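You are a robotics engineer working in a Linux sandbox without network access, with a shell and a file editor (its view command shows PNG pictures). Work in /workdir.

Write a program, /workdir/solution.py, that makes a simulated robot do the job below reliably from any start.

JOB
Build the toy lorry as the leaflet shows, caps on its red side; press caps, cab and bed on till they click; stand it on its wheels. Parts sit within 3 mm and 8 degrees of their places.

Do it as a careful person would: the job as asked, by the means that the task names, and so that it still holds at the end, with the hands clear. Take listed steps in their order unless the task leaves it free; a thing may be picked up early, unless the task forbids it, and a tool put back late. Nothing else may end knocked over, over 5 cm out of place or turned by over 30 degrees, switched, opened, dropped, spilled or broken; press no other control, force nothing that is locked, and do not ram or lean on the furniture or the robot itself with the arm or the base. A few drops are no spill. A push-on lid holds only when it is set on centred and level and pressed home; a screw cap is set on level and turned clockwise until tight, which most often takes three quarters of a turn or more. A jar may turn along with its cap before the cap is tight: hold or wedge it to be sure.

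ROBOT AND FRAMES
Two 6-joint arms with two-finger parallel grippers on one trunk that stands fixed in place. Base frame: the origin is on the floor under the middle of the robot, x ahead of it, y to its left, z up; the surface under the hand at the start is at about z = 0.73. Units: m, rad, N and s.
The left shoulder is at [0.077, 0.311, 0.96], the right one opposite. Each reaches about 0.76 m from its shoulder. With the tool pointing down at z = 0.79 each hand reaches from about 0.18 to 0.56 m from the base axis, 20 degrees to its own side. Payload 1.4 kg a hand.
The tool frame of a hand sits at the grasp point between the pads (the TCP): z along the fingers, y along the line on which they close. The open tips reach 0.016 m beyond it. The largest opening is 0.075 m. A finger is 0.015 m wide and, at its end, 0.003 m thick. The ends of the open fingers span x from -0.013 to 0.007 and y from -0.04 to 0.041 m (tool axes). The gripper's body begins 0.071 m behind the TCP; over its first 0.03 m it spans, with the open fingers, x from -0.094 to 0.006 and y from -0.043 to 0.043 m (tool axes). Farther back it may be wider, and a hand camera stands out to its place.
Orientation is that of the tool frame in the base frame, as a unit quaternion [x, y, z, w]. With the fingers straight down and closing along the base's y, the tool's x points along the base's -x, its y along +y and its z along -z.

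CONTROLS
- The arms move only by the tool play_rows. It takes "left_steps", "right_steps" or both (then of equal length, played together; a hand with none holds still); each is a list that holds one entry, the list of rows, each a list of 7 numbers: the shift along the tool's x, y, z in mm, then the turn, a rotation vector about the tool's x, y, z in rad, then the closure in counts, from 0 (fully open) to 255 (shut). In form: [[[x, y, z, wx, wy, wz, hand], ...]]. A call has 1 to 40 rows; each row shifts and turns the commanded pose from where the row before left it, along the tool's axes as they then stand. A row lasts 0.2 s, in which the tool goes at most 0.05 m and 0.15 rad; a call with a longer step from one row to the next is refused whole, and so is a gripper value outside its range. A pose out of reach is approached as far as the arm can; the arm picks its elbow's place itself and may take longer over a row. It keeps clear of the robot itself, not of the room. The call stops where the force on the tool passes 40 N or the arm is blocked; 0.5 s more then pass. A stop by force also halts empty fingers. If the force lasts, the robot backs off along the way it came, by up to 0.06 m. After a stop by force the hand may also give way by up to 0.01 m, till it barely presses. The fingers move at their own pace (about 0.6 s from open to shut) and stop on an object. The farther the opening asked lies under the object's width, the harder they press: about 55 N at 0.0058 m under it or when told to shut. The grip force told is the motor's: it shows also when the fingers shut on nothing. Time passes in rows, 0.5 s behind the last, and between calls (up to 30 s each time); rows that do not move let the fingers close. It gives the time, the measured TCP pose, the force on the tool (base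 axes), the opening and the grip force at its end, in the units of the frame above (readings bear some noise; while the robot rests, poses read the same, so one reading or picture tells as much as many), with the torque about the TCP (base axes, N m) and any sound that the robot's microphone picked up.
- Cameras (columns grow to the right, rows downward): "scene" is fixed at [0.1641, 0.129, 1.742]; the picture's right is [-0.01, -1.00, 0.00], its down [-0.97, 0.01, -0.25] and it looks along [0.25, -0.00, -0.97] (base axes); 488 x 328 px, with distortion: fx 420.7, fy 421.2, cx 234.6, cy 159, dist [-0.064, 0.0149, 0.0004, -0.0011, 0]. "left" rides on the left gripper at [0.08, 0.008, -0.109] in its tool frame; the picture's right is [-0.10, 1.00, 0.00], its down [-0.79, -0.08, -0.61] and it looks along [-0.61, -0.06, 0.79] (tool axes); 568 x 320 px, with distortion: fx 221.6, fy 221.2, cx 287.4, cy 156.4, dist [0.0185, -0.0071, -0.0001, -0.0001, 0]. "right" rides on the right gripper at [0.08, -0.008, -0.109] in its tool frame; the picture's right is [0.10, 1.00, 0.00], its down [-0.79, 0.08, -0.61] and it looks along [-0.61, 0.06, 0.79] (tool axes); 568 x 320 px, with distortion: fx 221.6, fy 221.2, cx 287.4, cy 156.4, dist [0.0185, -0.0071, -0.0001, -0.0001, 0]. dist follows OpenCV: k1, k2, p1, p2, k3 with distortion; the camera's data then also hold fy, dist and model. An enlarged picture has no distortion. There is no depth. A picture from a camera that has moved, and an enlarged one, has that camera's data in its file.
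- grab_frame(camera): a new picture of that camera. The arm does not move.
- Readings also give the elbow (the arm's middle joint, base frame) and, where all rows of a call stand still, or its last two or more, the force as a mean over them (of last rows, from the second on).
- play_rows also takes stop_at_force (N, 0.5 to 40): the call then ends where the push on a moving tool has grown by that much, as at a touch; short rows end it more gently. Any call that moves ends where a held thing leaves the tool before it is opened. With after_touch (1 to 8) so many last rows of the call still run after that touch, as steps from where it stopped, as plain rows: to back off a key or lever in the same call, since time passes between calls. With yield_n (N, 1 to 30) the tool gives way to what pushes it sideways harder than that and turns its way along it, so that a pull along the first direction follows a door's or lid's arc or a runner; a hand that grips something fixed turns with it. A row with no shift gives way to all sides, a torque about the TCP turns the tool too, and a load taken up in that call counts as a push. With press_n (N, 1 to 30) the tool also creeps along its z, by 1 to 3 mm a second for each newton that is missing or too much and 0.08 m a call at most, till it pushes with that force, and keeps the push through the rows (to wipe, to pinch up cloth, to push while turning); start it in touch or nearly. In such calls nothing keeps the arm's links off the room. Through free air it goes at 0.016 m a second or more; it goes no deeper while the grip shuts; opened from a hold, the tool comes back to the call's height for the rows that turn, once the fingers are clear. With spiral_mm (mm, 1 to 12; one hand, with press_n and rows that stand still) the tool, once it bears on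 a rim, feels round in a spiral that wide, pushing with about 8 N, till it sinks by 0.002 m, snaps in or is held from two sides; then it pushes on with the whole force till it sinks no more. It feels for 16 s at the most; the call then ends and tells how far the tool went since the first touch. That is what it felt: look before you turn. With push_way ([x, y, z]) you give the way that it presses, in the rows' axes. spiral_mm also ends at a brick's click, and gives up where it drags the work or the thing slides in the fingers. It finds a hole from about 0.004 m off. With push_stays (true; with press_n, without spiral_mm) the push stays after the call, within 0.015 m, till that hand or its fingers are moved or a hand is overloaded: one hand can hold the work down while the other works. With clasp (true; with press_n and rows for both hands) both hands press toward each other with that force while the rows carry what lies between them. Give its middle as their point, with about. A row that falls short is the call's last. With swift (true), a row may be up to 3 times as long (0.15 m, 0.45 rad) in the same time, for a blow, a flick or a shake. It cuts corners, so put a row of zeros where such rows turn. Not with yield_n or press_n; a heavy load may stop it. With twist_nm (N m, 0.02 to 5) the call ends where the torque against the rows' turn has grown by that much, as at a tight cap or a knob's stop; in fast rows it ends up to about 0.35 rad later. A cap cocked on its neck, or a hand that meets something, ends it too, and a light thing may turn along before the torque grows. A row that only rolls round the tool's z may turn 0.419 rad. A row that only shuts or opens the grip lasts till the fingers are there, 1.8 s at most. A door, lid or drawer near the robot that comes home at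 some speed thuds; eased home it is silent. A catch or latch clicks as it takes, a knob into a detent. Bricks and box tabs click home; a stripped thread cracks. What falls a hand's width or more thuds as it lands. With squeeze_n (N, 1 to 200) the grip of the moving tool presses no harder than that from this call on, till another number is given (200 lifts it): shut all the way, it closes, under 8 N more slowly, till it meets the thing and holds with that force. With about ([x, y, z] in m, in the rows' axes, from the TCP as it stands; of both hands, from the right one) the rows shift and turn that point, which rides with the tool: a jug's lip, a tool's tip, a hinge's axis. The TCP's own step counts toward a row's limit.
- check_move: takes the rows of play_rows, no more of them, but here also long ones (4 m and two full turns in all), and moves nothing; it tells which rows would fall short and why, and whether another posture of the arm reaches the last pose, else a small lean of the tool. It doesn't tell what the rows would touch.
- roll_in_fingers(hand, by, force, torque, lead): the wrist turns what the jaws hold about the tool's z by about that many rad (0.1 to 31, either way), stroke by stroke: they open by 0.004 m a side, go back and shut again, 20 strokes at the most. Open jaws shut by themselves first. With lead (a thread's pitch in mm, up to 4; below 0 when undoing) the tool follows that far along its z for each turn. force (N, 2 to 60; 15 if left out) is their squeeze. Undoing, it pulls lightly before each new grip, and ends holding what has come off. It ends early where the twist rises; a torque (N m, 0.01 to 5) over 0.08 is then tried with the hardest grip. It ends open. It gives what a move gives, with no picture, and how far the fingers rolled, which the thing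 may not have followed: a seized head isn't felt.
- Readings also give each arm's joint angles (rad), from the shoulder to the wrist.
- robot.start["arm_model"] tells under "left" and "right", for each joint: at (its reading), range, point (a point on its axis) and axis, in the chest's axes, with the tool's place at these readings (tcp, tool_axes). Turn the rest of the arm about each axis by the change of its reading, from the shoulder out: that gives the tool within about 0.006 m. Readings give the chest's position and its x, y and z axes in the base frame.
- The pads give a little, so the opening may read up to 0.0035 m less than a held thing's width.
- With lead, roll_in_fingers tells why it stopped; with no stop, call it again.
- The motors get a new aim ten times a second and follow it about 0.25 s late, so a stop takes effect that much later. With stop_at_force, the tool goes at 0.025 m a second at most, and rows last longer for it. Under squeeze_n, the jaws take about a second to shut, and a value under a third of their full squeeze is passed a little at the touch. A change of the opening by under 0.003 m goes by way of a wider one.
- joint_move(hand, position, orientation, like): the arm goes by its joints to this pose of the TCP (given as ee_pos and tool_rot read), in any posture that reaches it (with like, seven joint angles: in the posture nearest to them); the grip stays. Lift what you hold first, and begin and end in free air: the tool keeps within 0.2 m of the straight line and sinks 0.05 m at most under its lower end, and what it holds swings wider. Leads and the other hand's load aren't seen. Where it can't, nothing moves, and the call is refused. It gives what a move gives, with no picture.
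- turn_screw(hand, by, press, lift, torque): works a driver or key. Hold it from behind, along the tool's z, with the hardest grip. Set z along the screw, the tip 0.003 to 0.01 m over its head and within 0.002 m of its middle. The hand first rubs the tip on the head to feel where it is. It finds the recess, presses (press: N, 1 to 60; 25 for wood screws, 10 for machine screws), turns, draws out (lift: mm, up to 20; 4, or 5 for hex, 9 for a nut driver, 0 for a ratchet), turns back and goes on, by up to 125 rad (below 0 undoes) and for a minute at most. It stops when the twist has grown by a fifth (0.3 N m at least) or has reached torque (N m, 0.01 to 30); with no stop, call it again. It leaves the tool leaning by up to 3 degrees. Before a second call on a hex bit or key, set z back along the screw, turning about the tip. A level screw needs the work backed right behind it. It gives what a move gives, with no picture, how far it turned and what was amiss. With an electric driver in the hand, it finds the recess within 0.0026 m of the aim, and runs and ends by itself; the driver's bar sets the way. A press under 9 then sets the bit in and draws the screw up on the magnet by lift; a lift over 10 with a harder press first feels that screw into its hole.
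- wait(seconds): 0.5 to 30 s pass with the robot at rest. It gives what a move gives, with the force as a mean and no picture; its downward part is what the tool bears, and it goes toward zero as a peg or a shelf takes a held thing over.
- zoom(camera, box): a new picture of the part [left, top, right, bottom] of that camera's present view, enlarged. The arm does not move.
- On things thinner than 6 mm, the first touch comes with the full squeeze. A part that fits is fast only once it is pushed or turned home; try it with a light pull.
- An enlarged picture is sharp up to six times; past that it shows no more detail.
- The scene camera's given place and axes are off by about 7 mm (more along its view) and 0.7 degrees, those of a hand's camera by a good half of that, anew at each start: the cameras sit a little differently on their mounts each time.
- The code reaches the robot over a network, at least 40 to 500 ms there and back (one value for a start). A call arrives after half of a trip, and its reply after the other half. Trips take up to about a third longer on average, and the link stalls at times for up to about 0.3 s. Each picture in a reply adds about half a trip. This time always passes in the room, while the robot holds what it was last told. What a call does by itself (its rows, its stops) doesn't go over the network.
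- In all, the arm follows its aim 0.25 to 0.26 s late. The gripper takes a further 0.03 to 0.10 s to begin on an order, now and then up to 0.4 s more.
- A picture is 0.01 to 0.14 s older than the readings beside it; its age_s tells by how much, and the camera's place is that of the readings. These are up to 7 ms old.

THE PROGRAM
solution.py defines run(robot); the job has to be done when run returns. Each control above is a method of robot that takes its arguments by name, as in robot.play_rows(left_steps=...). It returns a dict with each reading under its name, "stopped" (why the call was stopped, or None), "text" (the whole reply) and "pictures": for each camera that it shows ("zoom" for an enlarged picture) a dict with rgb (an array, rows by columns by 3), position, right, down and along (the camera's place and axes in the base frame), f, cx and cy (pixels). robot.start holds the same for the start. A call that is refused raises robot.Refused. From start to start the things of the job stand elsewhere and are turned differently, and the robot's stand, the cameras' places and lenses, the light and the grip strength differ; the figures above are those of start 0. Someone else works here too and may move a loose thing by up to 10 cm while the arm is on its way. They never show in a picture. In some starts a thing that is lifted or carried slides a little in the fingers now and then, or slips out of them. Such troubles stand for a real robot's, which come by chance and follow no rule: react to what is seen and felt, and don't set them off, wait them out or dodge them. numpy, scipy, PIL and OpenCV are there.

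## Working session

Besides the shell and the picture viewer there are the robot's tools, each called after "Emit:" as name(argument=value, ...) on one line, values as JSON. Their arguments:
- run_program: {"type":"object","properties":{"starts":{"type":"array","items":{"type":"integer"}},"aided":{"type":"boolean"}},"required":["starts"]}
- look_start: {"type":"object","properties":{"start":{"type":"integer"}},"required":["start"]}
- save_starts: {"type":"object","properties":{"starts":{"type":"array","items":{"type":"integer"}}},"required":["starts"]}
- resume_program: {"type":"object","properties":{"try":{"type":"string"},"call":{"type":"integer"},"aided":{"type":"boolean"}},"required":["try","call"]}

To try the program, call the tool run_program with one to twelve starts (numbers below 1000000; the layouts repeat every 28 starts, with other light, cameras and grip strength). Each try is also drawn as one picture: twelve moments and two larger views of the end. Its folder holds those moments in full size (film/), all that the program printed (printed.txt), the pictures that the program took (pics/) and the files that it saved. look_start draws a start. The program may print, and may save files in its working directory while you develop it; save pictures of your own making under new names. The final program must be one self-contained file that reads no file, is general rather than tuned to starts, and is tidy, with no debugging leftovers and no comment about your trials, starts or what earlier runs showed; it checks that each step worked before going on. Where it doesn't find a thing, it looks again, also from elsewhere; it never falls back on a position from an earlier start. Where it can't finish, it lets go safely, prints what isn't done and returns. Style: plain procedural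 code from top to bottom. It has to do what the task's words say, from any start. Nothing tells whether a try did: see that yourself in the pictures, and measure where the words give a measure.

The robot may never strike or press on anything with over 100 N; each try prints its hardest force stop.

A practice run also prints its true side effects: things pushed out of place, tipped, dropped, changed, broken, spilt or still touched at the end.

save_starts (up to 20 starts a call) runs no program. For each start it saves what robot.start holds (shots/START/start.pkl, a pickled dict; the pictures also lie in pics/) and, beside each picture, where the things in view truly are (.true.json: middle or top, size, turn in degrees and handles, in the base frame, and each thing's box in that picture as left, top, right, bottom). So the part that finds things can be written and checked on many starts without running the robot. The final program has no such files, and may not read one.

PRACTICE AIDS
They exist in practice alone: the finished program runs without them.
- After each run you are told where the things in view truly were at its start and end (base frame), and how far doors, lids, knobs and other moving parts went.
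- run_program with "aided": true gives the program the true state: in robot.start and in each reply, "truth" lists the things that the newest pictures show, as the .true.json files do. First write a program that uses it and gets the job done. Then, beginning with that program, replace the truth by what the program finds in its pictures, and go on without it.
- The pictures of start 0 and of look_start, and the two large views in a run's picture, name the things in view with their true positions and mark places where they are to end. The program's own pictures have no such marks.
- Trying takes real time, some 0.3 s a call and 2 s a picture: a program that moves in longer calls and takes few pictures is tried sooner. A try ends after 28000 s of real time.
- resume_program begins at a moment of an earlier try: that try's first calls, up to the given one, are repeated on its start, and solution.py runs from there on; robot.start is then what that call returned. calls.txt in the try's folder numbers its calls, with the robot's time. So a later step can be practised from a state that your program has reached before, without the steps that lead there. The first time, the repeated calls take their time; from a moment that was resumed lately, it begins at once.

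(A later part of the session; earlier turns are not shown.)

```bash
cd /workdir && cat src/60_looking.py src/65_survey.py
```

```text
# ---------------------------------------------------------------- finding things

PLAINEST_FIRST = ("wheel", "jig", "cab", "bed", "chassis", "axle", "cap", "spacer")


def picture_pose(shot):
    return pose(shot["position"], Rotation.from_matrix(np.c_[shot["right"], shot["down"], shot["along"]]).as_matrix())


def picture(w, arm, about=None):
    """A view from the arm's camera, enlarged on the given points."""
    size = np.array(arm.lens["rgb"].shape[1::-1], float)
    corner, span = np.zeros(2), size
    if about is not None:
        seen = apply(inverse(camera_pose(arm)), about)
        uv = seen[:, :2] / np.maximum(seen[:, 2:], 0.01) * arm.lens["f"] + (arm.lens["cx"], arm.lens["cy"])
        low, high = np.clip(uv.min(0), 0, size), np.clip(uv.max(0), 0, size)
        span = size * np.clip(max((high - low + 24) / size), 0.2, 1)
        corner = np.clip((low + high - span) / 2, 0, size - span)
    box = np.r_[corner, np.minimum(corner + span, size)].round(1).tolist()
    reply = w.robot.zoom(camera=arm.hand, box=box)
    listen(w, reply)
    shot = reply["pictures"]["zoom"]
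    note_joints(w, arm, joint_angles(arm.hand, picture_pose(shot) @ inverse(arm.mount)))
    return Record(arm=arm, q=arm.q, rgb=(shot["rgb"] * arm.gains).astype(np.float32), f=shot["f"],
                  centre=np.array([shot["cx"], shot["cy"]]) - 0.5, opening=arm.opening)


def balance_colours(w, arm, views):
    """Takes the camera's colour cast out of these views and all later ones: the table's middle is grey."""
    spots = np.array(list(itertools.product(np.arange(0.33, 0.58, 0.01), np.arange(-0.2, 0.2, 0.01), [TABLE_Z])))
    samples = []
    for view in views:
        note_joints(w, arm, view.q)
        uv = pixels(view, apply(inverse(camera_pose(arm)), spots))
        columns, rows = uv[in_view(view, uv, 4)].astype(int).T
        samples += list(view.rgb[rows, columns][~covered_by(view, [])[rows, columns]] + 1)
    gains = 1 / np.median(samples / np.mean(samples, 1, keepdims=True), 0)
    arm.gains = arm.gains * gains
    for view in views:
        view.rgb *= gains


def best_fit(w, view, thing, starts, reach=None):
    """The best of the fits from several starting poses, fitted once more."""
    fits = [found for found in (fit(w, view, thing, start, reach) for start in starts) if found]
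    return fit(w, view, thing, max(fits, key=lambda found: found.merit).pose, 4) if fits else None


def find_fingertips(w, view):
    """Learns from a view of the open fingers how the camera sits on the hand."""
    tips = add_thing(w, "fingertips", view.arm, np.eye(4), spread(0.3, 0.2))
    tips.shapes = [finger_slab(slices, side, view.opening, tone)
                   for side in (-1, 1) for slices, tone in ((FINGER[:3], "dark"), (FINGER[2:5], None))]
    along = camera_pose(view.arm)[:3, 2]
    found = best_fit(w, view, tips, [shifted(where(tips), depth * MM * along) for depth in range(-21, 22, 7)], 45)
    good = found is not None and found.support > 0.7
    if good:
        accept(w, tips, found)
    drop_thing(w, tips)
    return good


def colour_masks(view):
    rgb = cv2.GaussianBlur(view.rgb, (0, 0), 0.6)
    red, yellow, level = tone_of("red", rgb), tone_of("yellow", rgb), rgb.mean(2)
    around = cv2.medianBlur(np.clip(level, 0, 255).astype(np.uint8), 41)
    wood = (red > 0.045) & (yellow > 0.02) & (yellow < 0.3)
    pale = cv2.blur(yellow - red, (3, 3)) > 0.04
    return {"wheel": yellow > 0.3, "cab": red + yellow < -0.14, "bed": yellow > 0.3, "chassis": wood & pale,
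            "jig": wood & ~pale & (red < 0.22), "cap": red > 0.22, "spacer": (level < 0.62 * around) & (red < 0.12)}


def hull_in_picture(view, points):
    return cv2.convexHull(pixels(view, points).astype(np.float32))


def covered_by(view, things):
    """The pixels that these things and the hand itself take up."""
    mask = np.zeros(view.rgb.shape[:2], np.uint8)
    to_camera = inverse(camera_pose(view.arm))
    for T, shapes in [(where(view.arm), gripper_shapes(view.opening))] + [(where(t), t.shapes) for t in things]:
        for points in (apply(to_camera @ T, s.points) for s in shapes):
            if points[:, 2].min() > 0.005:
                cv2.fillConvexPoly(mask, np.rint(hull_in_picture(view, points)).astype(np.int32), 1)
    return cv2.dilate(mask, np.ones((5, 5))) > 0


def resting(kind, R):
    """The pose on the table, with its middle over the origin, of a part that is turned by R."""
    points = np.vstack([s.points for s in SHAPES[kind] if s.tone]) @ R.T
    return pose(np.r_[-(points.max(0) + points.min(0))[:2] / 2, -points[:, 2].min()], R)


def coloured_points(kind):
    """The corners of that part of a thing which shows in its colour mask."""
    return np.vstack([s.points for s in SHAPES[kind][kind == "wheel":] if s.tone])


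def guesses(view, kind, blob, rests):
    """Poses at which a part of this kind would look like the blob (a convex hull in the picture), best first."""
    to_camera, area = inverse(camera_pose(view.arm)), cv2.contourArea(blob)
    points, found = coloured_points(kind), []

    def under_middle(hull, level):
        m = cv2.moments(hull)
        return on_level(view, (m["m10"] / m["m00"], m["m01"] / m["m00"]), level) * (1, 1, 0)

    for rest in (shifted(rest, TABLE_Z * UP) for rest in rests):
        level = apply(rest, points)[:, 2].mean()
        middle = under_middle(blob, level)
        for yaw in [0] if kind in ROUND and abs(rest[2, 2]) > 0.9 else np.arange(0, 360, 10) * DEG:
            T = pose(middle, turn_z(yaw)) @ rest
            if apply(to_camera @ T, points)[:, 2].min() < 0.02:
                break
            hull = hull_in_picture(view, apply(to_camera @ T, points))
            if not 0.3 < area / cv2.contourArea(hull) < 3:
                break
            T = shifted(T, middle - under_middle(hull, level))
            hull = hull_in_picture(view, apply(to_camera @ T, points))
            shared = cv2.intersectConvexConvex(hull, blob)[0]
            found.append((shared / (area + cv2.contourArea(hull) - shared), T))
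    return [T for overlap, T in sorted(found, key=lambda guess: -guess[0]) if overlap > 0.5]


def blobs(w, view, mask, farthest):
    """Convex hulls of the patches in the mask that may be something on the open table."""
    to_camera = inverse(camera_pose(view.arm))
    screens = [s.planes @ inverse(to_camera @ where(t)) for t in w.things if t.kind in ("stand", "leaflet")
               for s in t.shapes if s.planes is not None]
    grey = abs(tone_of("wood", view.rgb)) < 0.07
    for contour in cv2.findContours(mask.astype(np.uint8), cv2.RETR_EXTERNAL, cv2.CHAIN_APPROX_SIMPLE)[0]:
        corners = contour.reshape(-1, 1, 2) + np.array([(-0.5, 0), (0.5, 0), (0, -0.5), (0, 0.5)])
        hull = cv2.convexHull(corners.reshape(-1, 2).astype(np.float32))
        x, y, wide, high = cv2.boundingRect(contour)
        place = on_level(view, [(x + wide / 2, y + high / 2)], TABLE_Z)
        if (7 < cv2.contourArea(hull) < 1.8 * mask[y:y + high, x:x + wide].sum()
                and place[0, 0] > 0.1 and norm(place[0, :2]) < farthest
                and grey[max(y - 8, 0):y + high + 8, max(x - 8, 0):x + wide + 8].mean() > 0.15
                and not any(crossed(apply(to_camera, place), planes)[0] for planes in screens)):
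            yield hull


def is_good(found, support=0.65):
    return found is not None and found.support > support and found.surprise < 5


def measure(w, view, thing):
    """Fits a known thing where it should be. True if it is there."""
    found = fit(w, view, thing)
    if found is None or (found.share < 0.3 and (thing.kind not in ("chassis", "axle") or found.count < 16)):
        return False
    if not is_good(found):
        found = fit(w, view, thing, found.pose, 5) or found
    is_held, is_small = thing.parent.kind == "arm", thing.kind in ("spacer", "cap")
    if thing.kind == "chassis" and thing.parent.kind != "jig" and 0.5 < found.support < 0.93:
        found = after_shove(w, view, thing, found)
    if is_held and (found.support < (0.55 if is_small else 0.85) or found.surprise > 3):
        found = after_slide(w, view, thing, found, 2 if is_small else 10)
    elif found.support > 0.8 and found.surprise > 4:
        found = after_nudge(w, view, thing, found)
    if thing.kind in ("cab", "chassis") and thing.parent is w.table and not children(w, thing):
        found = facing_right_way(w, view, thing, found)
    if not is_good(found, 0.55 if is_held else 0.65):
        return False
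    accept(w, thing, found)
    return True


def after_shove(w, view, thing, found):
    """Tries whether a long thing is farther off along its length than a fit reaches, and gives the fit that holds."""
    before = w.P.copy()
    loosen(w, thing, spread((25, 0, 0), 0), thing.T[:3, :3])
    shoved = best_fit(w, view, thing, [found.pose @ pose((x * MM, 0, 0)) for x in range(-42, 43, 7)], 10)
    if is_good(shoved, max(found.support + 0.05, 0.8)) and shoved.agreeing > found.agreeing + 5:
        return shoved
    w.P = before
    return found


def after_slide(w, view, thing, found, degrees):
    """Tries whether a held thing has slid in the fingers, and gives the fit that holds."""
    before = w.P.copy()
    loosen(w, thing, spread((4, 0.3, 4), (1, degrees, 1)))
    slid = best_fit(w, view, thing, [where(thing) @ pose(R=turn_y(a * degrees * DEG)) for a in (0, -0.8, 0.8)])
    if is_good(slid) and (found.surprise > 3 or slid.support > found.support + 0.1):
        return slid
    w.P = before
    return found


def after_nudge(w, view, thing, found):
    """Tries whether a thing that shows beside its place was nudged, or the arm is off; gives the fit that holds."""
    before, rows, base = w.P.copy(), view.arm.rows[PASSING], base_of(w, thing)
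    w.P[rows, rows] += (2 * PASSING_SPREAD)**2
    if base.kind != "jig" and base.parent is w.table:
        loosen(w, base, lying_spread(base.kind, base.T) / 10)
    again = fit(w, view, thing, found.pose, 4)
    if is_good(again, 0.8):
        return again
    w.P = before
    return found


def stripe_seen(view, T):
    """Above zero where the red stripe shows on a chassis at the pose T, below zero where it should but doesn't."""
    M = inverse(camera_pose(view.arm)) @ T
    points = apply(M, [(x, -CHASSIS_WIDTH / 2, AXLE_HEIGHT) for x in np.linspace(-35 * MM, 35 * MM, 15)])
    high = 12 * MM * view.f * (M[:3, 1] @ points[7]) / norm(points[7])**2
    if high < 2.5 or points[:, 2].min() < 0.01:
        return 0
    uv = pixels(view, points)
    rgb = colours(view, uv[None])[0]
    return np.sign(tone_of("red", rgb) - 0.2)[in_view(view, uv, 2) & (tone_of("wood", rgb) > 0.12)].sum()


def facing_right_way(w, view, thing, found):
    """Weighs which end is the front, turns the thing round if it is the other one, and gives the fit that holds."""
    half_turn = pose(R=turn_z(np.pi))
    thing.T = thing.T @ half_turn
    other = fit(w, view, thing, found.pose @ half_turn, 5)
    if other and (is_good(found) or is_good(other)):
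        stripe = stripe_seen(view, found.pose) - stripe_seen(view, other.pose)
        thing.direction += found.merit - other.merit if thing.kind == "cab" else stripe
    if thing.direction < 0:
        thing.direction = -thing.direction
        return other
    thing.T = thing.T @ half_turn
    return found


def share_in_view(w, view, thing):
    return outline(view, thing, inverse(camera_pose(view.arm)) @ where(thing), solids_in_view(w, view, thing))[3]


def is_gone(w, view, thing, mask):
    """Whether the thing's place is in plain view and shows hardly any of its colour."""
    if share_in_view(w, view, thing) < 0.7:
        return False
    M = inverse(camera_pose(view.arm)) @ where(thing)
    hull = hull_in_picture(view, apply(M, coloured_points(thing.kind)))
    place = cv2.fillConvexPoly(np.zeros(mask.shape, np.uint8), np.rint(hull).astype(np.int32), 1)
    near = cv2.dilate(place, np.ones((7, 7))) > 0
    return place.sum() > 25 and mask[near].sum() < 0.2 * place.sum()


def take_in(w, view, kind, starts, unseen):
    """Fits a part to a blob: a known one that may be there, or else a new one. Gives the thing, or None."""
    on_table = inverse(where(w.table)) @ starts[0]
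    thing = add_thing(w, kind, w.table, on_table, lying_spread(kind, on_table))
    found = best_fit(w, view, thing, starts, 8)
    if found is not None:
        thing.T = nudged(thing.T, difference(found.pose, where(thing)) * (lying_spread(kind, on_table) > 10 * MM))
        found = fit(w, view, thing, found.pose, 4)
    if not is_good(found, 0.72) or found.share < 0.6 or (kind == "spacer" and found.contrast < 0.55):
        drop_thing(w, thing)
        return None
    thing.shapes = []
    for known in [other for other in loose(w, kind) if other in unseen]:
        apart = norm(found.pose[:2, 3] - where(known)[:2, 3])
        again = fit(w, view, known, pose(found.pose[:3, 3], where(known)[:3, :3]), 8) if apart < 0.06 else None
        if is_good(again):
            accept(w, known, again)
            drop_thing(w, thing)
            return known
        if apart < WIDTH[kind] and not children(w, known):
            thing.seen = known.seen
            drop_thing(w, known)
    thing.shapes = SHAPES[kind]
    found = fit(w, view, thing, found.pose, 4) or found
    accept(w, thing, found)
    return thing


def measure_all(w, view):
    """Measures the known things in a view, the held and the plainest first, and gives those that are there."""
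    note_joints(w, view.arm, view.q)
    things = [thing for kind in PLAINEST_FIRST for thing in w.things if thing.kind == kind]
    return [thing for thing in sorted(things, key=lambda t: t.parent is not view.arm) if measure(w, view, thing)]


def notice(w, view, kinds=PARTS, farthest=0.92):
    """Measures the known things in a view and takes in the parts that no known thing explains."""
    seen = measure_all(w, view)
    unseen = [t for t in children(w, w.table) if t.kind in PLAINEST_FIRST and t not in seen and not children(w, t)]
    masks = colour_masks(view)
    for kind in kinds:
        present = [t for t in w.things if t.kind in PLAINEST_FIRST and t not in unseen]
        for blob in blobs(w, view, masks[kind] & ~covered_by(view, present), farthest):
            starts = guesses(view, kind, blob, w.rests[kind])[:4]
            thing = starts and take_in(w, view, kind, starts, unseen)
            unseen = [other for other in unseen if other is not thing]
    for thing in unseen:
        if thing.kind in PARTS and thing in loose(w, thing.kind) and is_gone(w, view, thing, masks[thing.kind]):
            thing.missed += 1
            if thing.missed >= min(thing.seen, 2):
                w.last_seen[thing.kind] = spot_under(thing)
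                drop_thing(w, thing)


def find_leaflet(w, views):
    """The leaflet stands behind the jig: tries its light sheet at all places there."""
    edges = [(x, 0, 0, 1) for x in range(-200, 201, 25)] + [(side * 210, y, -side, 0) for side in (-1, 1)
                                                           for y in range(20, 200, 25)]
    pairs = np.array([[(x + k * dx, y + k * dy, 0) for k in (9, -9)] for x, y, dx, dy in edges]) * MM
    behind = where(w.jig) @ pose(R=turn_z(0 if where(w.jig)[:2, 1] @ where(w.jig)[:2, 3] > 0 else np.pi))
    places = [behind @ pose((x * MM, y * MM, 0), turn_z(yaw * DEG) @ turn_x(LEAFLET_SLOPE))
              for x in range(-240, 241, 15) for y in range(40, 280, 8) for yaw in range(-15, 16, 3)]
    points = np.array([apply(T, pairs) for T in places], np.float32)
    score = np.zeros(len(places))
    for view in views:
        note_joints(w, view.arm, view.q)
        light = np.where(covered_by(view, []), np.nan, tone_of("light", view.rgb)).astype(np.float32)
        seen = apply(inverse(camera_pose(view.arm)).astype(np.float32), points).reshape(len(places), -1, 3)
        uv = np.where(seen[..., 2:] > 0.02, pixels(view, seen), -9).astype(np.float32)
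        level = cv2.remap(light, uv, None, cv2.INTER_NEAREST, borderValue=np.nan)
        score += np.nansum(np.clip(level[:, ::2] - level[:, 1::2], -0.15, 0.15), 1)
    add_thing(w, "leaflet", w.table, inverse(where(w.table)) @ places[score.argmax()], spread(0, 0))


def read_survey(w, views):
    """Finds the big parts first, which shows where the jig and the leaflet are, and then all the rest."""
    for view in views:
        notice(w, view, ("wheel", "cab", "bed", "chassis", "jig"), farthest=0.75)
    jigs = sorted(loose(w, "jig"), key=lambda thing: thing.seen)
    if not jigs:
        return False
    w.jig = jigs.pop()
    for thing in jigs:
        drop_thing(w, thing)
    w.axles = [add_thing(w, "axle", w.jig, pose((x, 0, JIG_TOP)), spread((0.3, 0.3, 0.1), (0.2, 0.2, 0)))
               for x in (-AXLE_X, AXLE_X)]
    find_leaflet(w, views)
    for view in views:
        notice(w, view)
    return True


# ---------------------------------------------------------------- looking round

NEAR_LOOK, FAR_LOOK = (0.1, 1.8, 1.42), (0.55, 1.15, 1.42)
FIRST_LOOKS = [(12, NEAR_LOOK, 0), (-22, NEAR_LOOK, 0)] + [(swing, FAR_LOOK, 0) for swing in (-55, -28, -2, 24)]
FURTHER_LOOKS = [(swing, FAR_LOOK, roll) for swing in (-42, -15, 12) for roll in (-80, 80)] + [
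    (swing, NEAR_LOOK, roll) for swing in (-45, 0, 40) for roll in (-70, 70)]


def look_posture(arm, look):
    swing, reach, roll = look
    return np.r_[swing * DEG * OUTWARD[arm.hand], reach, 0, roll * DEG]


def call_on(w, arm):
    """Parks the other arm, so that this one has the table to itself."""
    for other in w.arms.values():
        if other is not arm:
            park(w, other)
    w.busy = arm


def look_from(w, arm, look):
    call_on(w, arm)
    set_opening(w, arm, 0)
    travel(w, arm, look_posture(arm, look))


def looks_toward(w, point):
    """All looks of both arms, those first that have this point well in view above the fingers."""
    def off_middle(option):
        arm, look = option
        seen = apply(inverse(tool_pose(arm.hand, look_posture(arm, look)) @ arm.mount), point)
        return norm(seen[:2] + (0, 0.35 * seen[2])) + 0.3 * abs(seen[2] - 0.25) + 0.05 * (arm is not w.busy)

    return sorted(itertools.product(w.arms.values(), FIRST_LOOKS + FURTHER_LOOKS), key=off_middle)


def surroundings(points, margin):
    return np.vstack([points + step for step in np.r_[np.eye(3), -np.eye(3)] * margin])


def look_for(w, thing):
    """Whether the thing shows plainly where it should be, seen from where the hand is or else from elsewhere."""
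    for option in [None] + looks_toward(w, where(thing)[:3, 3])[:4]:
        if option:
            look_from(w, *option)
        view = picture(w, w.busy, surroundings(corners_of(thing, where(thing)), play_of(w, thing)))
        if (thing.kind == "chassis" or share_in_view(w, view, thing) > 0.55) and thing in measure_all(w, view):
            return True
    return False


def is_sure(thing):
    """One glimpse may be of a shadow; of the cab and the chassis it also has to be sure which end is the front."""
    return thing.seen > 2 and (thing.kind not in ("cab", "chassis") or thing.direction > 12)


def look_round(w, arm, about=None):
    """Takes in what is in view, and looks closely at parts that have hardly been seen so far."""
    view = picture(w, arm, about)
    notice(w, view)
    for thing in [thing for kind in PARTS for thing in loose(w, kind) if thing.seen < 3]:
        if share_in_view(w, view, thing) > 0.5:
            thing.seen += 1
            if not measure(w, picture(w, arm, corners_of(thing, where(thing))), thing):
                drop_thing(w, thing)


def search(w, kind, count):
    """Looks over the table until so many parts of the kind are sure: first where one was seen, and round the jig."""
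    for thing in loose(w, kind):
        if not is_sure(thing):
            w.last_seen[kind] = spot_under(thing)
    square = np.array([(x, y, 0) for x in (-0.1, 0.1) for y in (-0.1, 0.1)])
    for arm, look in looks_toward(w, w.last_seen.setdefault(kind, spot_under(w.jig))):
        for spot in (None, w.last_seen[kind], spot_under(w.jig)):
            if sum(map(is_sure, loose(w, kind))) >= count:
                return
            if spot is None:
                look_from(w, arm, look)
            look_round(w, arm, None if spot is None else square + spot)


def find(w, kind):
    search(w, kind, 1)
    if not loose(w, kind):
        raise Setback(f"no {kind} is to be seen")
    return [thing for thing in loose(w, kind) if is_sure(thing)] or loose(w, kind)


def learn_camera(w, arm):
    """Finds the camera's seat from a look at the open fingers."""
    tips = np.array([(7, y, z) for y in (-55, 55) for z in (24, -30)]) * MM
    set_opening(w, arm, FULL_OPENING)
    for look in FIRST_LOOKS:
        travel(w, arm, look_posture(arm, look))
        if find_fingertips(w, picture(w, arm, apply(where(arm), tips))):
            return
    raise Setback(f"the {arm.hand} camera does not show the fingers")


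def survey(w):
    """Looks over the whole table with both hands and finds the jig and the parts."""
    views = []
    for thing in children(w, w.table):
        drop_thing(w, thing)
    for arm in w.arms.values():
        call_on(w, arm)
        learn_camera(w, arm)
    for looks in (FIRST_LOOKS, FURTHER_LOOKS):
        for arm in sorted(w.arms.values(), key=lambda arm: arm is not w.busy):
            for look in looks:
                look_from(w, arm, look)
                views.append(picture(w, arm))
            balance_colours(w, arm, [view for view in views if view.arm is arm])
        if read_survey(w, views):
            kit = [thing for thing in children(w, w.table) if thing.seen > 2]
            w.bench = ConvexHull(np.vstack([corners_of(thing, where(thing)) for thing in kit])[:, :2]).equations
            if not all(axle.seen or look_for(w, axle) for axle in w.axles):
                raise Setback("the jig shows without its axles")
            for kind, count in PARTS.items():
                search(w, kind, count)
            return
    raise Setback("the jig is not to be seen")
```

```bash
cd /workdir && cat src/70_planning.py
```

```text
# ---------------------------------------------------------------- choosing a grip and a posture
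# A place lists the poses on its parent at which a part may end, each with a cost. From `rise` above
# them the part is clear of the axle or the pegs; it may be let go up to `slide` above them.

FINGER_ENDS = np.array([(7, 0, 16), (-4.9, 0, 16), (-9, 0, 7)]) * MM
BEST_UP = leaning((0, 0, 0), 0, 15 * DEG)[2, :3]
RELEASE_OPENING = 10 * MM
LOOK_HEIGHT = 35 * MM
CAMERA_ON_TOOL = np.array([80, 0, -109]) * MM
MAKESHIFT, FAILED, HIDDEN, DETOUR, EASY, HARD = 8, 6, 25, 8, 25, 45


@functools.lru_cache(None)
def turns(kind):
    """The turns about its own z that leave a part looking the same."""
    step = 15 if kind in ROUND else 180 if kind == "bed" else 360
    return [pose(R=turn_z(angle * DEG)) for angle in range(0, 360, step)]


@functools.lru_cache(None)
def symmetries(kind):
    over = pose((0, 0, HEIGHT[kind]), turn_x(np.pi))
    return turns(kind) + [turn @ over for turn in turns(kind) if kind in ("wheel", "spacer")]


def pinches(kind):
    """Frames on a part along whose y the fingers can close, each with the width there and a cost."""
    width, across, upright = WIDTH[kind] / MM, turn_z(np.pi / 2), np.eye(3)
    if kind in ROUND:
        listed = [((0, 0, 7), upright, width, 0), ((5.5, 0, 11), upright, width, MAKESHIFT)]
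    elif kind == "chassis":
        listed = [((x, 0, 11), upright, width, min((x / 12)**2, MAKESHIFT)) for x in (0, -15, 15, -60, 60)]
    elif kind == "cab":
        listed = [((0, 0, 27), upright, width, 0), ((0, 0, 20), across, 60, 3)]
        listed += [(at, upright, width, MAKESHIFT) for at in ((-24, 0, 42), (24, 0, 22))]
    else:
        listed = [((x, 0, 21), upright, width, abs(x) / 6) for x in (0, -36, 36)]
        listed += [((x, 25, 26), upright, 4, MAKESHIFT) for x in (-30, 0, 30)]
        listed += [((48, y, 26), across, 4, MAKESHIFT) for y in (-6, 6)]
    return [(pose(np.multiply(at, MM), R), width * MM, cost) for at, R, width, cost in listed]


def skews(kind, width):
    """Small turns of the hand that the part follows as the fingers shut, each with a cost."""
    tilt, twist = min(20 * DEG, 8 * MM / width), (5 if kind in ROUND else 12) * DEG
    return [(pose(R=turn_z(b * twist) @ turn_x(a * tilt)), 2 * abs(a) + 2 * abs(b) * (kind not in ROUND))
            for a in (0, -1, 1) for b in (0, -1, 1)]


def grips(thing, makeshift):
    """Ways to hold a thing as it lies: the tool's pose on it before the fingers shut (entry) and after (T).

    The makeshift ones, near an edge or askew, serve to fetch a part that lies where it is hard to reach."""
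    up, found = where(thing)[2, :3].round(), []
    floor = (corners_of(thing, np.eye(4)) @ up).min() + (3.5 if thing.kind == "cap" else 2.5) * MM
    leans = [*range(-180, 180, 5 if makeshift else 10), 45, 52, 53.5, 58]
    for (frame, width, cost), side, lean in itertools.product(pinches(thing.kind), (0, np.pi), leans):
        opening = wide_enough(width, (13 if makeshift else 18) * MM)
        ends = np.vstack([FINGER_ENDS + (0, y, 0) for y in (-opening / 2, opening / 2)])
        square = frame @ leaning((0, 0, 0), side, lean * DEG) @ pose(-PINCH)
        from_side = thing.kind == "chassis" and abs(square[:3, 1] @ up) > 0.9 and abs(np.cos(lean * DEG)) > 0.4
        if (square[:3, 2] @ up < -0.45 or from_side) and (makeshift or cost < MAKESHIFT):
            for skew, extra in skews(thing.kind, width)[:None if makeshift and not from_side else 1]:
                turn = frame @ skew @ inverse(frame)
                entry = turn @ square
                if not from_side:
                    entry = shifted(entry, max(floor - (apply(entry, ends) @ up).min(), 0) * up)
                found.append(Record(entry=entry, T=inverse(turn) @ entry, width=width, opening=opening,
                                    cost=cost + extra + makeshift * MAKESHIFT / 2))
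    return found


def is_level(T):
    return T[2, 2] > -0.3


def way_out(T, rise):
    """Two steps from the tool pose T: one that draws the fingers clear, and one to where the hand can look from."""
    if is_level(T):
        return np.array([-20 * MM * T[:3, 2], -35 * MM * T[:3, 2] + 80 * MM * UP])
    return np.outer([rise, rise + LOOK_HEIGHT], UP)


def height_of(thing):
    return np.ptp(corners_of(thing, where(thing))[:, 2])


def strain(arm, q):
    """A cost that grows as a joint nears its end; endless beyond."""
    read = q - arm.x[OFFSET]
    room = np.minimum(np.minimum(q, read) - JOINT_LOW, JOINT_HIGH - np.maximum(q, read)) - [0, 0, 0, 0, 0.12, 0]
    return np.inf if room.min() < 0.03 else np.sum(0.12 / room)


def crowding(scene, arm, q, on_tool):
    """A cost that grows as the arm comes near things; endless where it would touch them."""
    free = freedom(scene, arm_spheres(arm.hand, q, on_tool))
    return np.inf if free.min() < 0.1 else np.sum(2 * np.maximum(1 - free, 0) / free**2)


def hiding(scene, T, point):
    """A cost that grows as things come between this point and the camera of a hand at T."""
    cone = np.linspace((*point, 2 * MM), (*apply(T, CAMERA_ON_TOOL), 12 * MM), 24)
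    return HIDDEN * np.clip(-(freedom(scene, cone[3:]) * scene.rooms).min() / (12 * MM), 0, 1)


def ill_luck(arm, T):
    """A cost for tool poses like those at which an attempt has failed."""
    return FAILED * sum(np.exp(-norm(difference(T, other) / spread(30, 15))**2) for other in arm.failed)


def best_stance(arm, scene, on_tool, options, rise, slide=None, watched=None):
    """The cheapest of these (cost, tool pose, item) to come in to. A part that is put has a slide."""
    def path_cost(stance):
        heights = np.linspace(stance.low, rise, 2 + int((rise - stance.low) / (25 * MM)))
        steps = list(np.outer([*heights, rise + LOOK_HEIGHT], UP))
        if is_level(stance.T):
            steps = steps[:1 if slide is None else None] + list(steps[0] + way_out(stance.T, rise))
        worst = 0
        for q in (joints_toward(arm, shifted(stance.T, step)) for step in steps):
            if worst < np.inf:
                worst = max(worst, crowding(scene, arm, q, on_tool) + strain(arm, q) / 2)
        if worst == np.inf or watched is None:
            return worst
        return worst + np.mean([hiding(scene, shifted(stance.T, step), watched) for step in steps[:-1]])

    stances = []
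    for cost, T, item in options:
        cost += 8 * norm(T[2, :3] - BEST_UP)**2 + strain(arm, joint_angles(arm.hand, shifted(T, rise * UP))) / 4
        if cost == np.inf:
            continue
        cost += ill_luck(arm, T)
        for low in np.arange(0, (slide or 0) + MM, 6 * MM):
            lowest = strain(arm, joint_angles(arm.hand, shifted(T, low * UP)))
            stances.append((cost + low / (15 * MM) + lowest / 4, Record(T=T, item=item, low=low)))
    return cheapest(stances, path_cost)


def wide_enough(width, spare):
    return min(width + spare, FULL_OPENING)


def plan_pick(arm, thing, grip, scene):
    """The cost of taking the thing with this grip, and the stance, whose item is the thing's turn that suits best."""
    T, corners = where(thing), corners_of(thing, where(thing))
    options = [(0, T @ turn @ grip.entry, turn) for turn in symmetries(thing.kind)
               if T[2, :3] @ turn[:3, :3] @ T[2, :3] > 0.97]
    top = None if is_level(T @ grip.entry) else (*corners.mean(0)[:2], corners[:, 2].max())
    return best_stance(arm, scene, hand_spheres(round(grip.opening / MM)), options, height_of(thing), watched=top)


def plan_put(arm, place, grip, scene, slack=0):
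    """The cost of bringing a part held with this grip to the place, and the stance, whose item is its pose there."""
    frame = where(place.parent)
    on_tool = hand_spheres(round(wide_enough(grip.width, RELEASE_OPENING) / MM))
    options = [(cost, frame @ T @ grip.T, T) for cost, T in place.poses]
    return best_stance(arm, scene, on_tool, options, place.rise, place.slide + slack)


def scene_at(w, arm, thing, without=()):
    return obstacles(w, arm, ROOM_TO_WORK, [base_of(w, thing)], without)


def ways_to_take(w, thing, makeshift, without=()):
    """Each arm with each grip on the thing that it can come in to, and what that costs."""
    found = []
    for arm in w.arms.values():
        scene = scene_at(w, arm, thing, without)
        for grip in grips(thing, makeshift):
            cost = grip.cost + 0.7 * (arm is not w.busy)
            found.append((cost + plan_pick(arm, thing, grip, scene)[0], (arm, grip)))
    return [way for way in found if way[0] < np.inf]


def plan_move(w, thing, place, without=(), ways=None):
    """The cheapest way for one arm to take the thing to the place, as if the things in `without` were gone."""
    scenes = {arm: obstacles(w, arm, ROOM_TO_WORK, [base_of(w, place.parent)], [thing, *without])
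              for arm in w.arms.values()}
    ways = ways_to_take(w, thing, False, without) if ways is None else ways
    cost, way = cheapest(ways, lambda way: plan_put(way[0], place, way[1], scenes[way[0]])[0])
    arm, grip = way or (None, None)
    return Record(cost=cost, thing=thing, place=place, arm=arm, grip=grip)


# ---------------------------------------------------------------- the places of the parts

MIDDLE = (0.38, 0)
STOPS = (MIDDLE, (0.38, 0.22), (0.38, -0.22))


def place_on_axle(kind, axle, height):
    rise = AXLE_LENGTH - height
    return Record(kind=kind, parent=axle, poses=[(0, pose((0, 0, height)) @ turn) for turn in turns(kind)],
                  rise=rise, slide=0 if kind == "cap" else np.clip(rise - 25 * MM, 0, 42 * MM), clicks=kind == "cap")


def place_for_chassis(jig, height):
    red_side_up = pose((0, -AXLE_HEIGHT, JIG_TOP + height + CHASSIS_WIDTH / 2), turn_x(-np.pi / 2))
    return Record(kind="chassis", parent=jig, poses=[(0, pose(R=turn_z(a)) @ red_side_up) for a in (0, np.pi)],
                  rise=AXLE_LENGTH - height, slide=30 * MM, clicks=False)


def place_on_deck(kind, chassis):
    poses = [(0, pose((ON_DECK_X[kind], 0, CHASSIS_DECK)) @ turn) for turn in turns(kind)]
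    return Record(kind=kind, parent=chassis, poses=poses, rise=PEG_LENGTH, slide=0, clicks=True)


def place_on_table(w, thing, spots):
    poses = [(cost, T @ turn) for cost, T in spots if cost < np.inf for turn in turns(thing.kind)]
    return Record(kind=thing.kind, parent=w.table, poses=poses, rise=10 * MM, slide=0, clicks=False)


def free_spots(w, thing, rests, around):
    """For each rest and turn, the best free pose near the point `around` on the part of the table where the kit lay."""
    scene = obstacles(w, w.busy, 70 * MM, [w.table], [thing])
    points, found = load_spheres(w, thing, np.eye(4))[:, :3], []
    grid = [(20 * norm(np.subtract(spot, around)), spot)
            for spot in itertools.product(np.arange(0.2, 0.7, 0.025), np.arange(-0.4, 0.41, 0.025))]
    for rest in rests:
        for yaw in range(0, 360, 360 if thing.kind in ROUND and abs(rest[2, 2]) > 0.9 else 30):
            T = pose(R=turn_z(yaw * DEG)) @ rest

            def lack_of_room(spot):
                spheres = np.pad(apply(T, points) + (*spot, TABLE_Z), ((0, 0), (0, 1)))
                if (spheres[:, :2] @ w.bench[:, :2].T + w.bench[:, 2]).max() > 10 * MM:
                    return np.inf
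                free = freedom(scene, spheres)[1:].min()
                return 12 * max(1 - free, 0)**2 if free > 0.15 else np.inf

            cost, spot = cheapest(grid, lack_of_room)
            if spot is not None:
                found.append((cost, shifted(T, (*spot, 0))))
    return found


# ---------------------------------------------------------------- choosing the next move


def cost_of(move):
    return move.cost


def least_cost(ways):
    return min([cost for cost, _ in ways], default=np.inf)


def plan_stop(w, thing, rests, later, without=()):
    """The cheapest move of the thing to a free spot on the table; later() gives the cost of what is to follow."""
    moves, now = [], (thing.parent, thing.T)
    ways = ways_to_take(w, thing, False, without)
    if least_cost(ways) > EASY / 2 and not children(w, thing):
        ways += ways_to_take(w, thing, True, without)
    for around in STOPS:
        spots = []
        for cost, T in free_spots(w, thing, rests, around):
            thing.parent, thing.T = w.table, T
            spots.append((cost + later(), T))
            thing.parent, thing.T = now
        moves.append(plan_move(w, thing, place_on_table(w, thing, spots), without, ways))
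        if moves[-1].cost < least_cost(ways) + EASY:
            break
    return min(moves, key=cost_of)


def plan_route(w, things, place, without):
    """The first move on the cheapest route of one of these things to the place: straight, or by way of the table."""
    options = [(20 * norm(spot_under(thing) - spot_under(place.parent)), thing) for thing in things]
    straight = functools.lru_cache(None)(lambda thing: plan_move(w, thing, place, without))
    best = straight(cheapest(options, lambda thing: straight(thing).cost)[1] or things[0])
    for _, thing in sorted(options, key=lambda option: option[0]):
        if best.cost > (EASY if best.place is place else HARD):
            stop = plan_stop(w, thing, w.rests[thing.kind][:1],
                             lambda: DETOUR + plan_move(w, thing, place, without).cost, without)
            best = min(best, stop, key=cost_of)
    return best


def cost_when_built(w, thing):
    """What it would cost to take the thing with the whole stack on the jig."""
    stack = add_thing(w, "stack", w.jig, np.eye(4), spread(0, 0))
    cost = least_cost(ways_to_take(w, thing, False))
    drop_thing(w, stack)
    return cost


def next_move(w, things, plan):
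    """The move that plan(without) gives; where other loose parts are in its way, one that clears a part away."""
    move = plan([])
    others = [thing for kind in PARTS for thing in loose(w, kind) if thing not in things and not children(w, thing)]
    if move.cost < HARD or not others:
        return move
    wanted = plan(others)

    def cost_with(other):
        without = [thing for thing in others if thing is not other]
        taking = plan_pick(wanted.arm, wanted.thing, wanted.grip, scene_at(w, wanted.arm, wanted.thing, without))[0]
        return plan_move(w, wanted.thing, wanted.place, without, [(taking, (wanted.arm, wanted.grip))]).cost

    if wanted.cost + 2 * DETOUR < move.cost:
        blocker = max(others, key=cost_with)
        aside = plan_stop(w, blocker, w.rests[blocker.kind][:1], lambda: cost_with(blocker) - wanted.cost)
        return aside if aside.cost < np.inf else move
    return move
```

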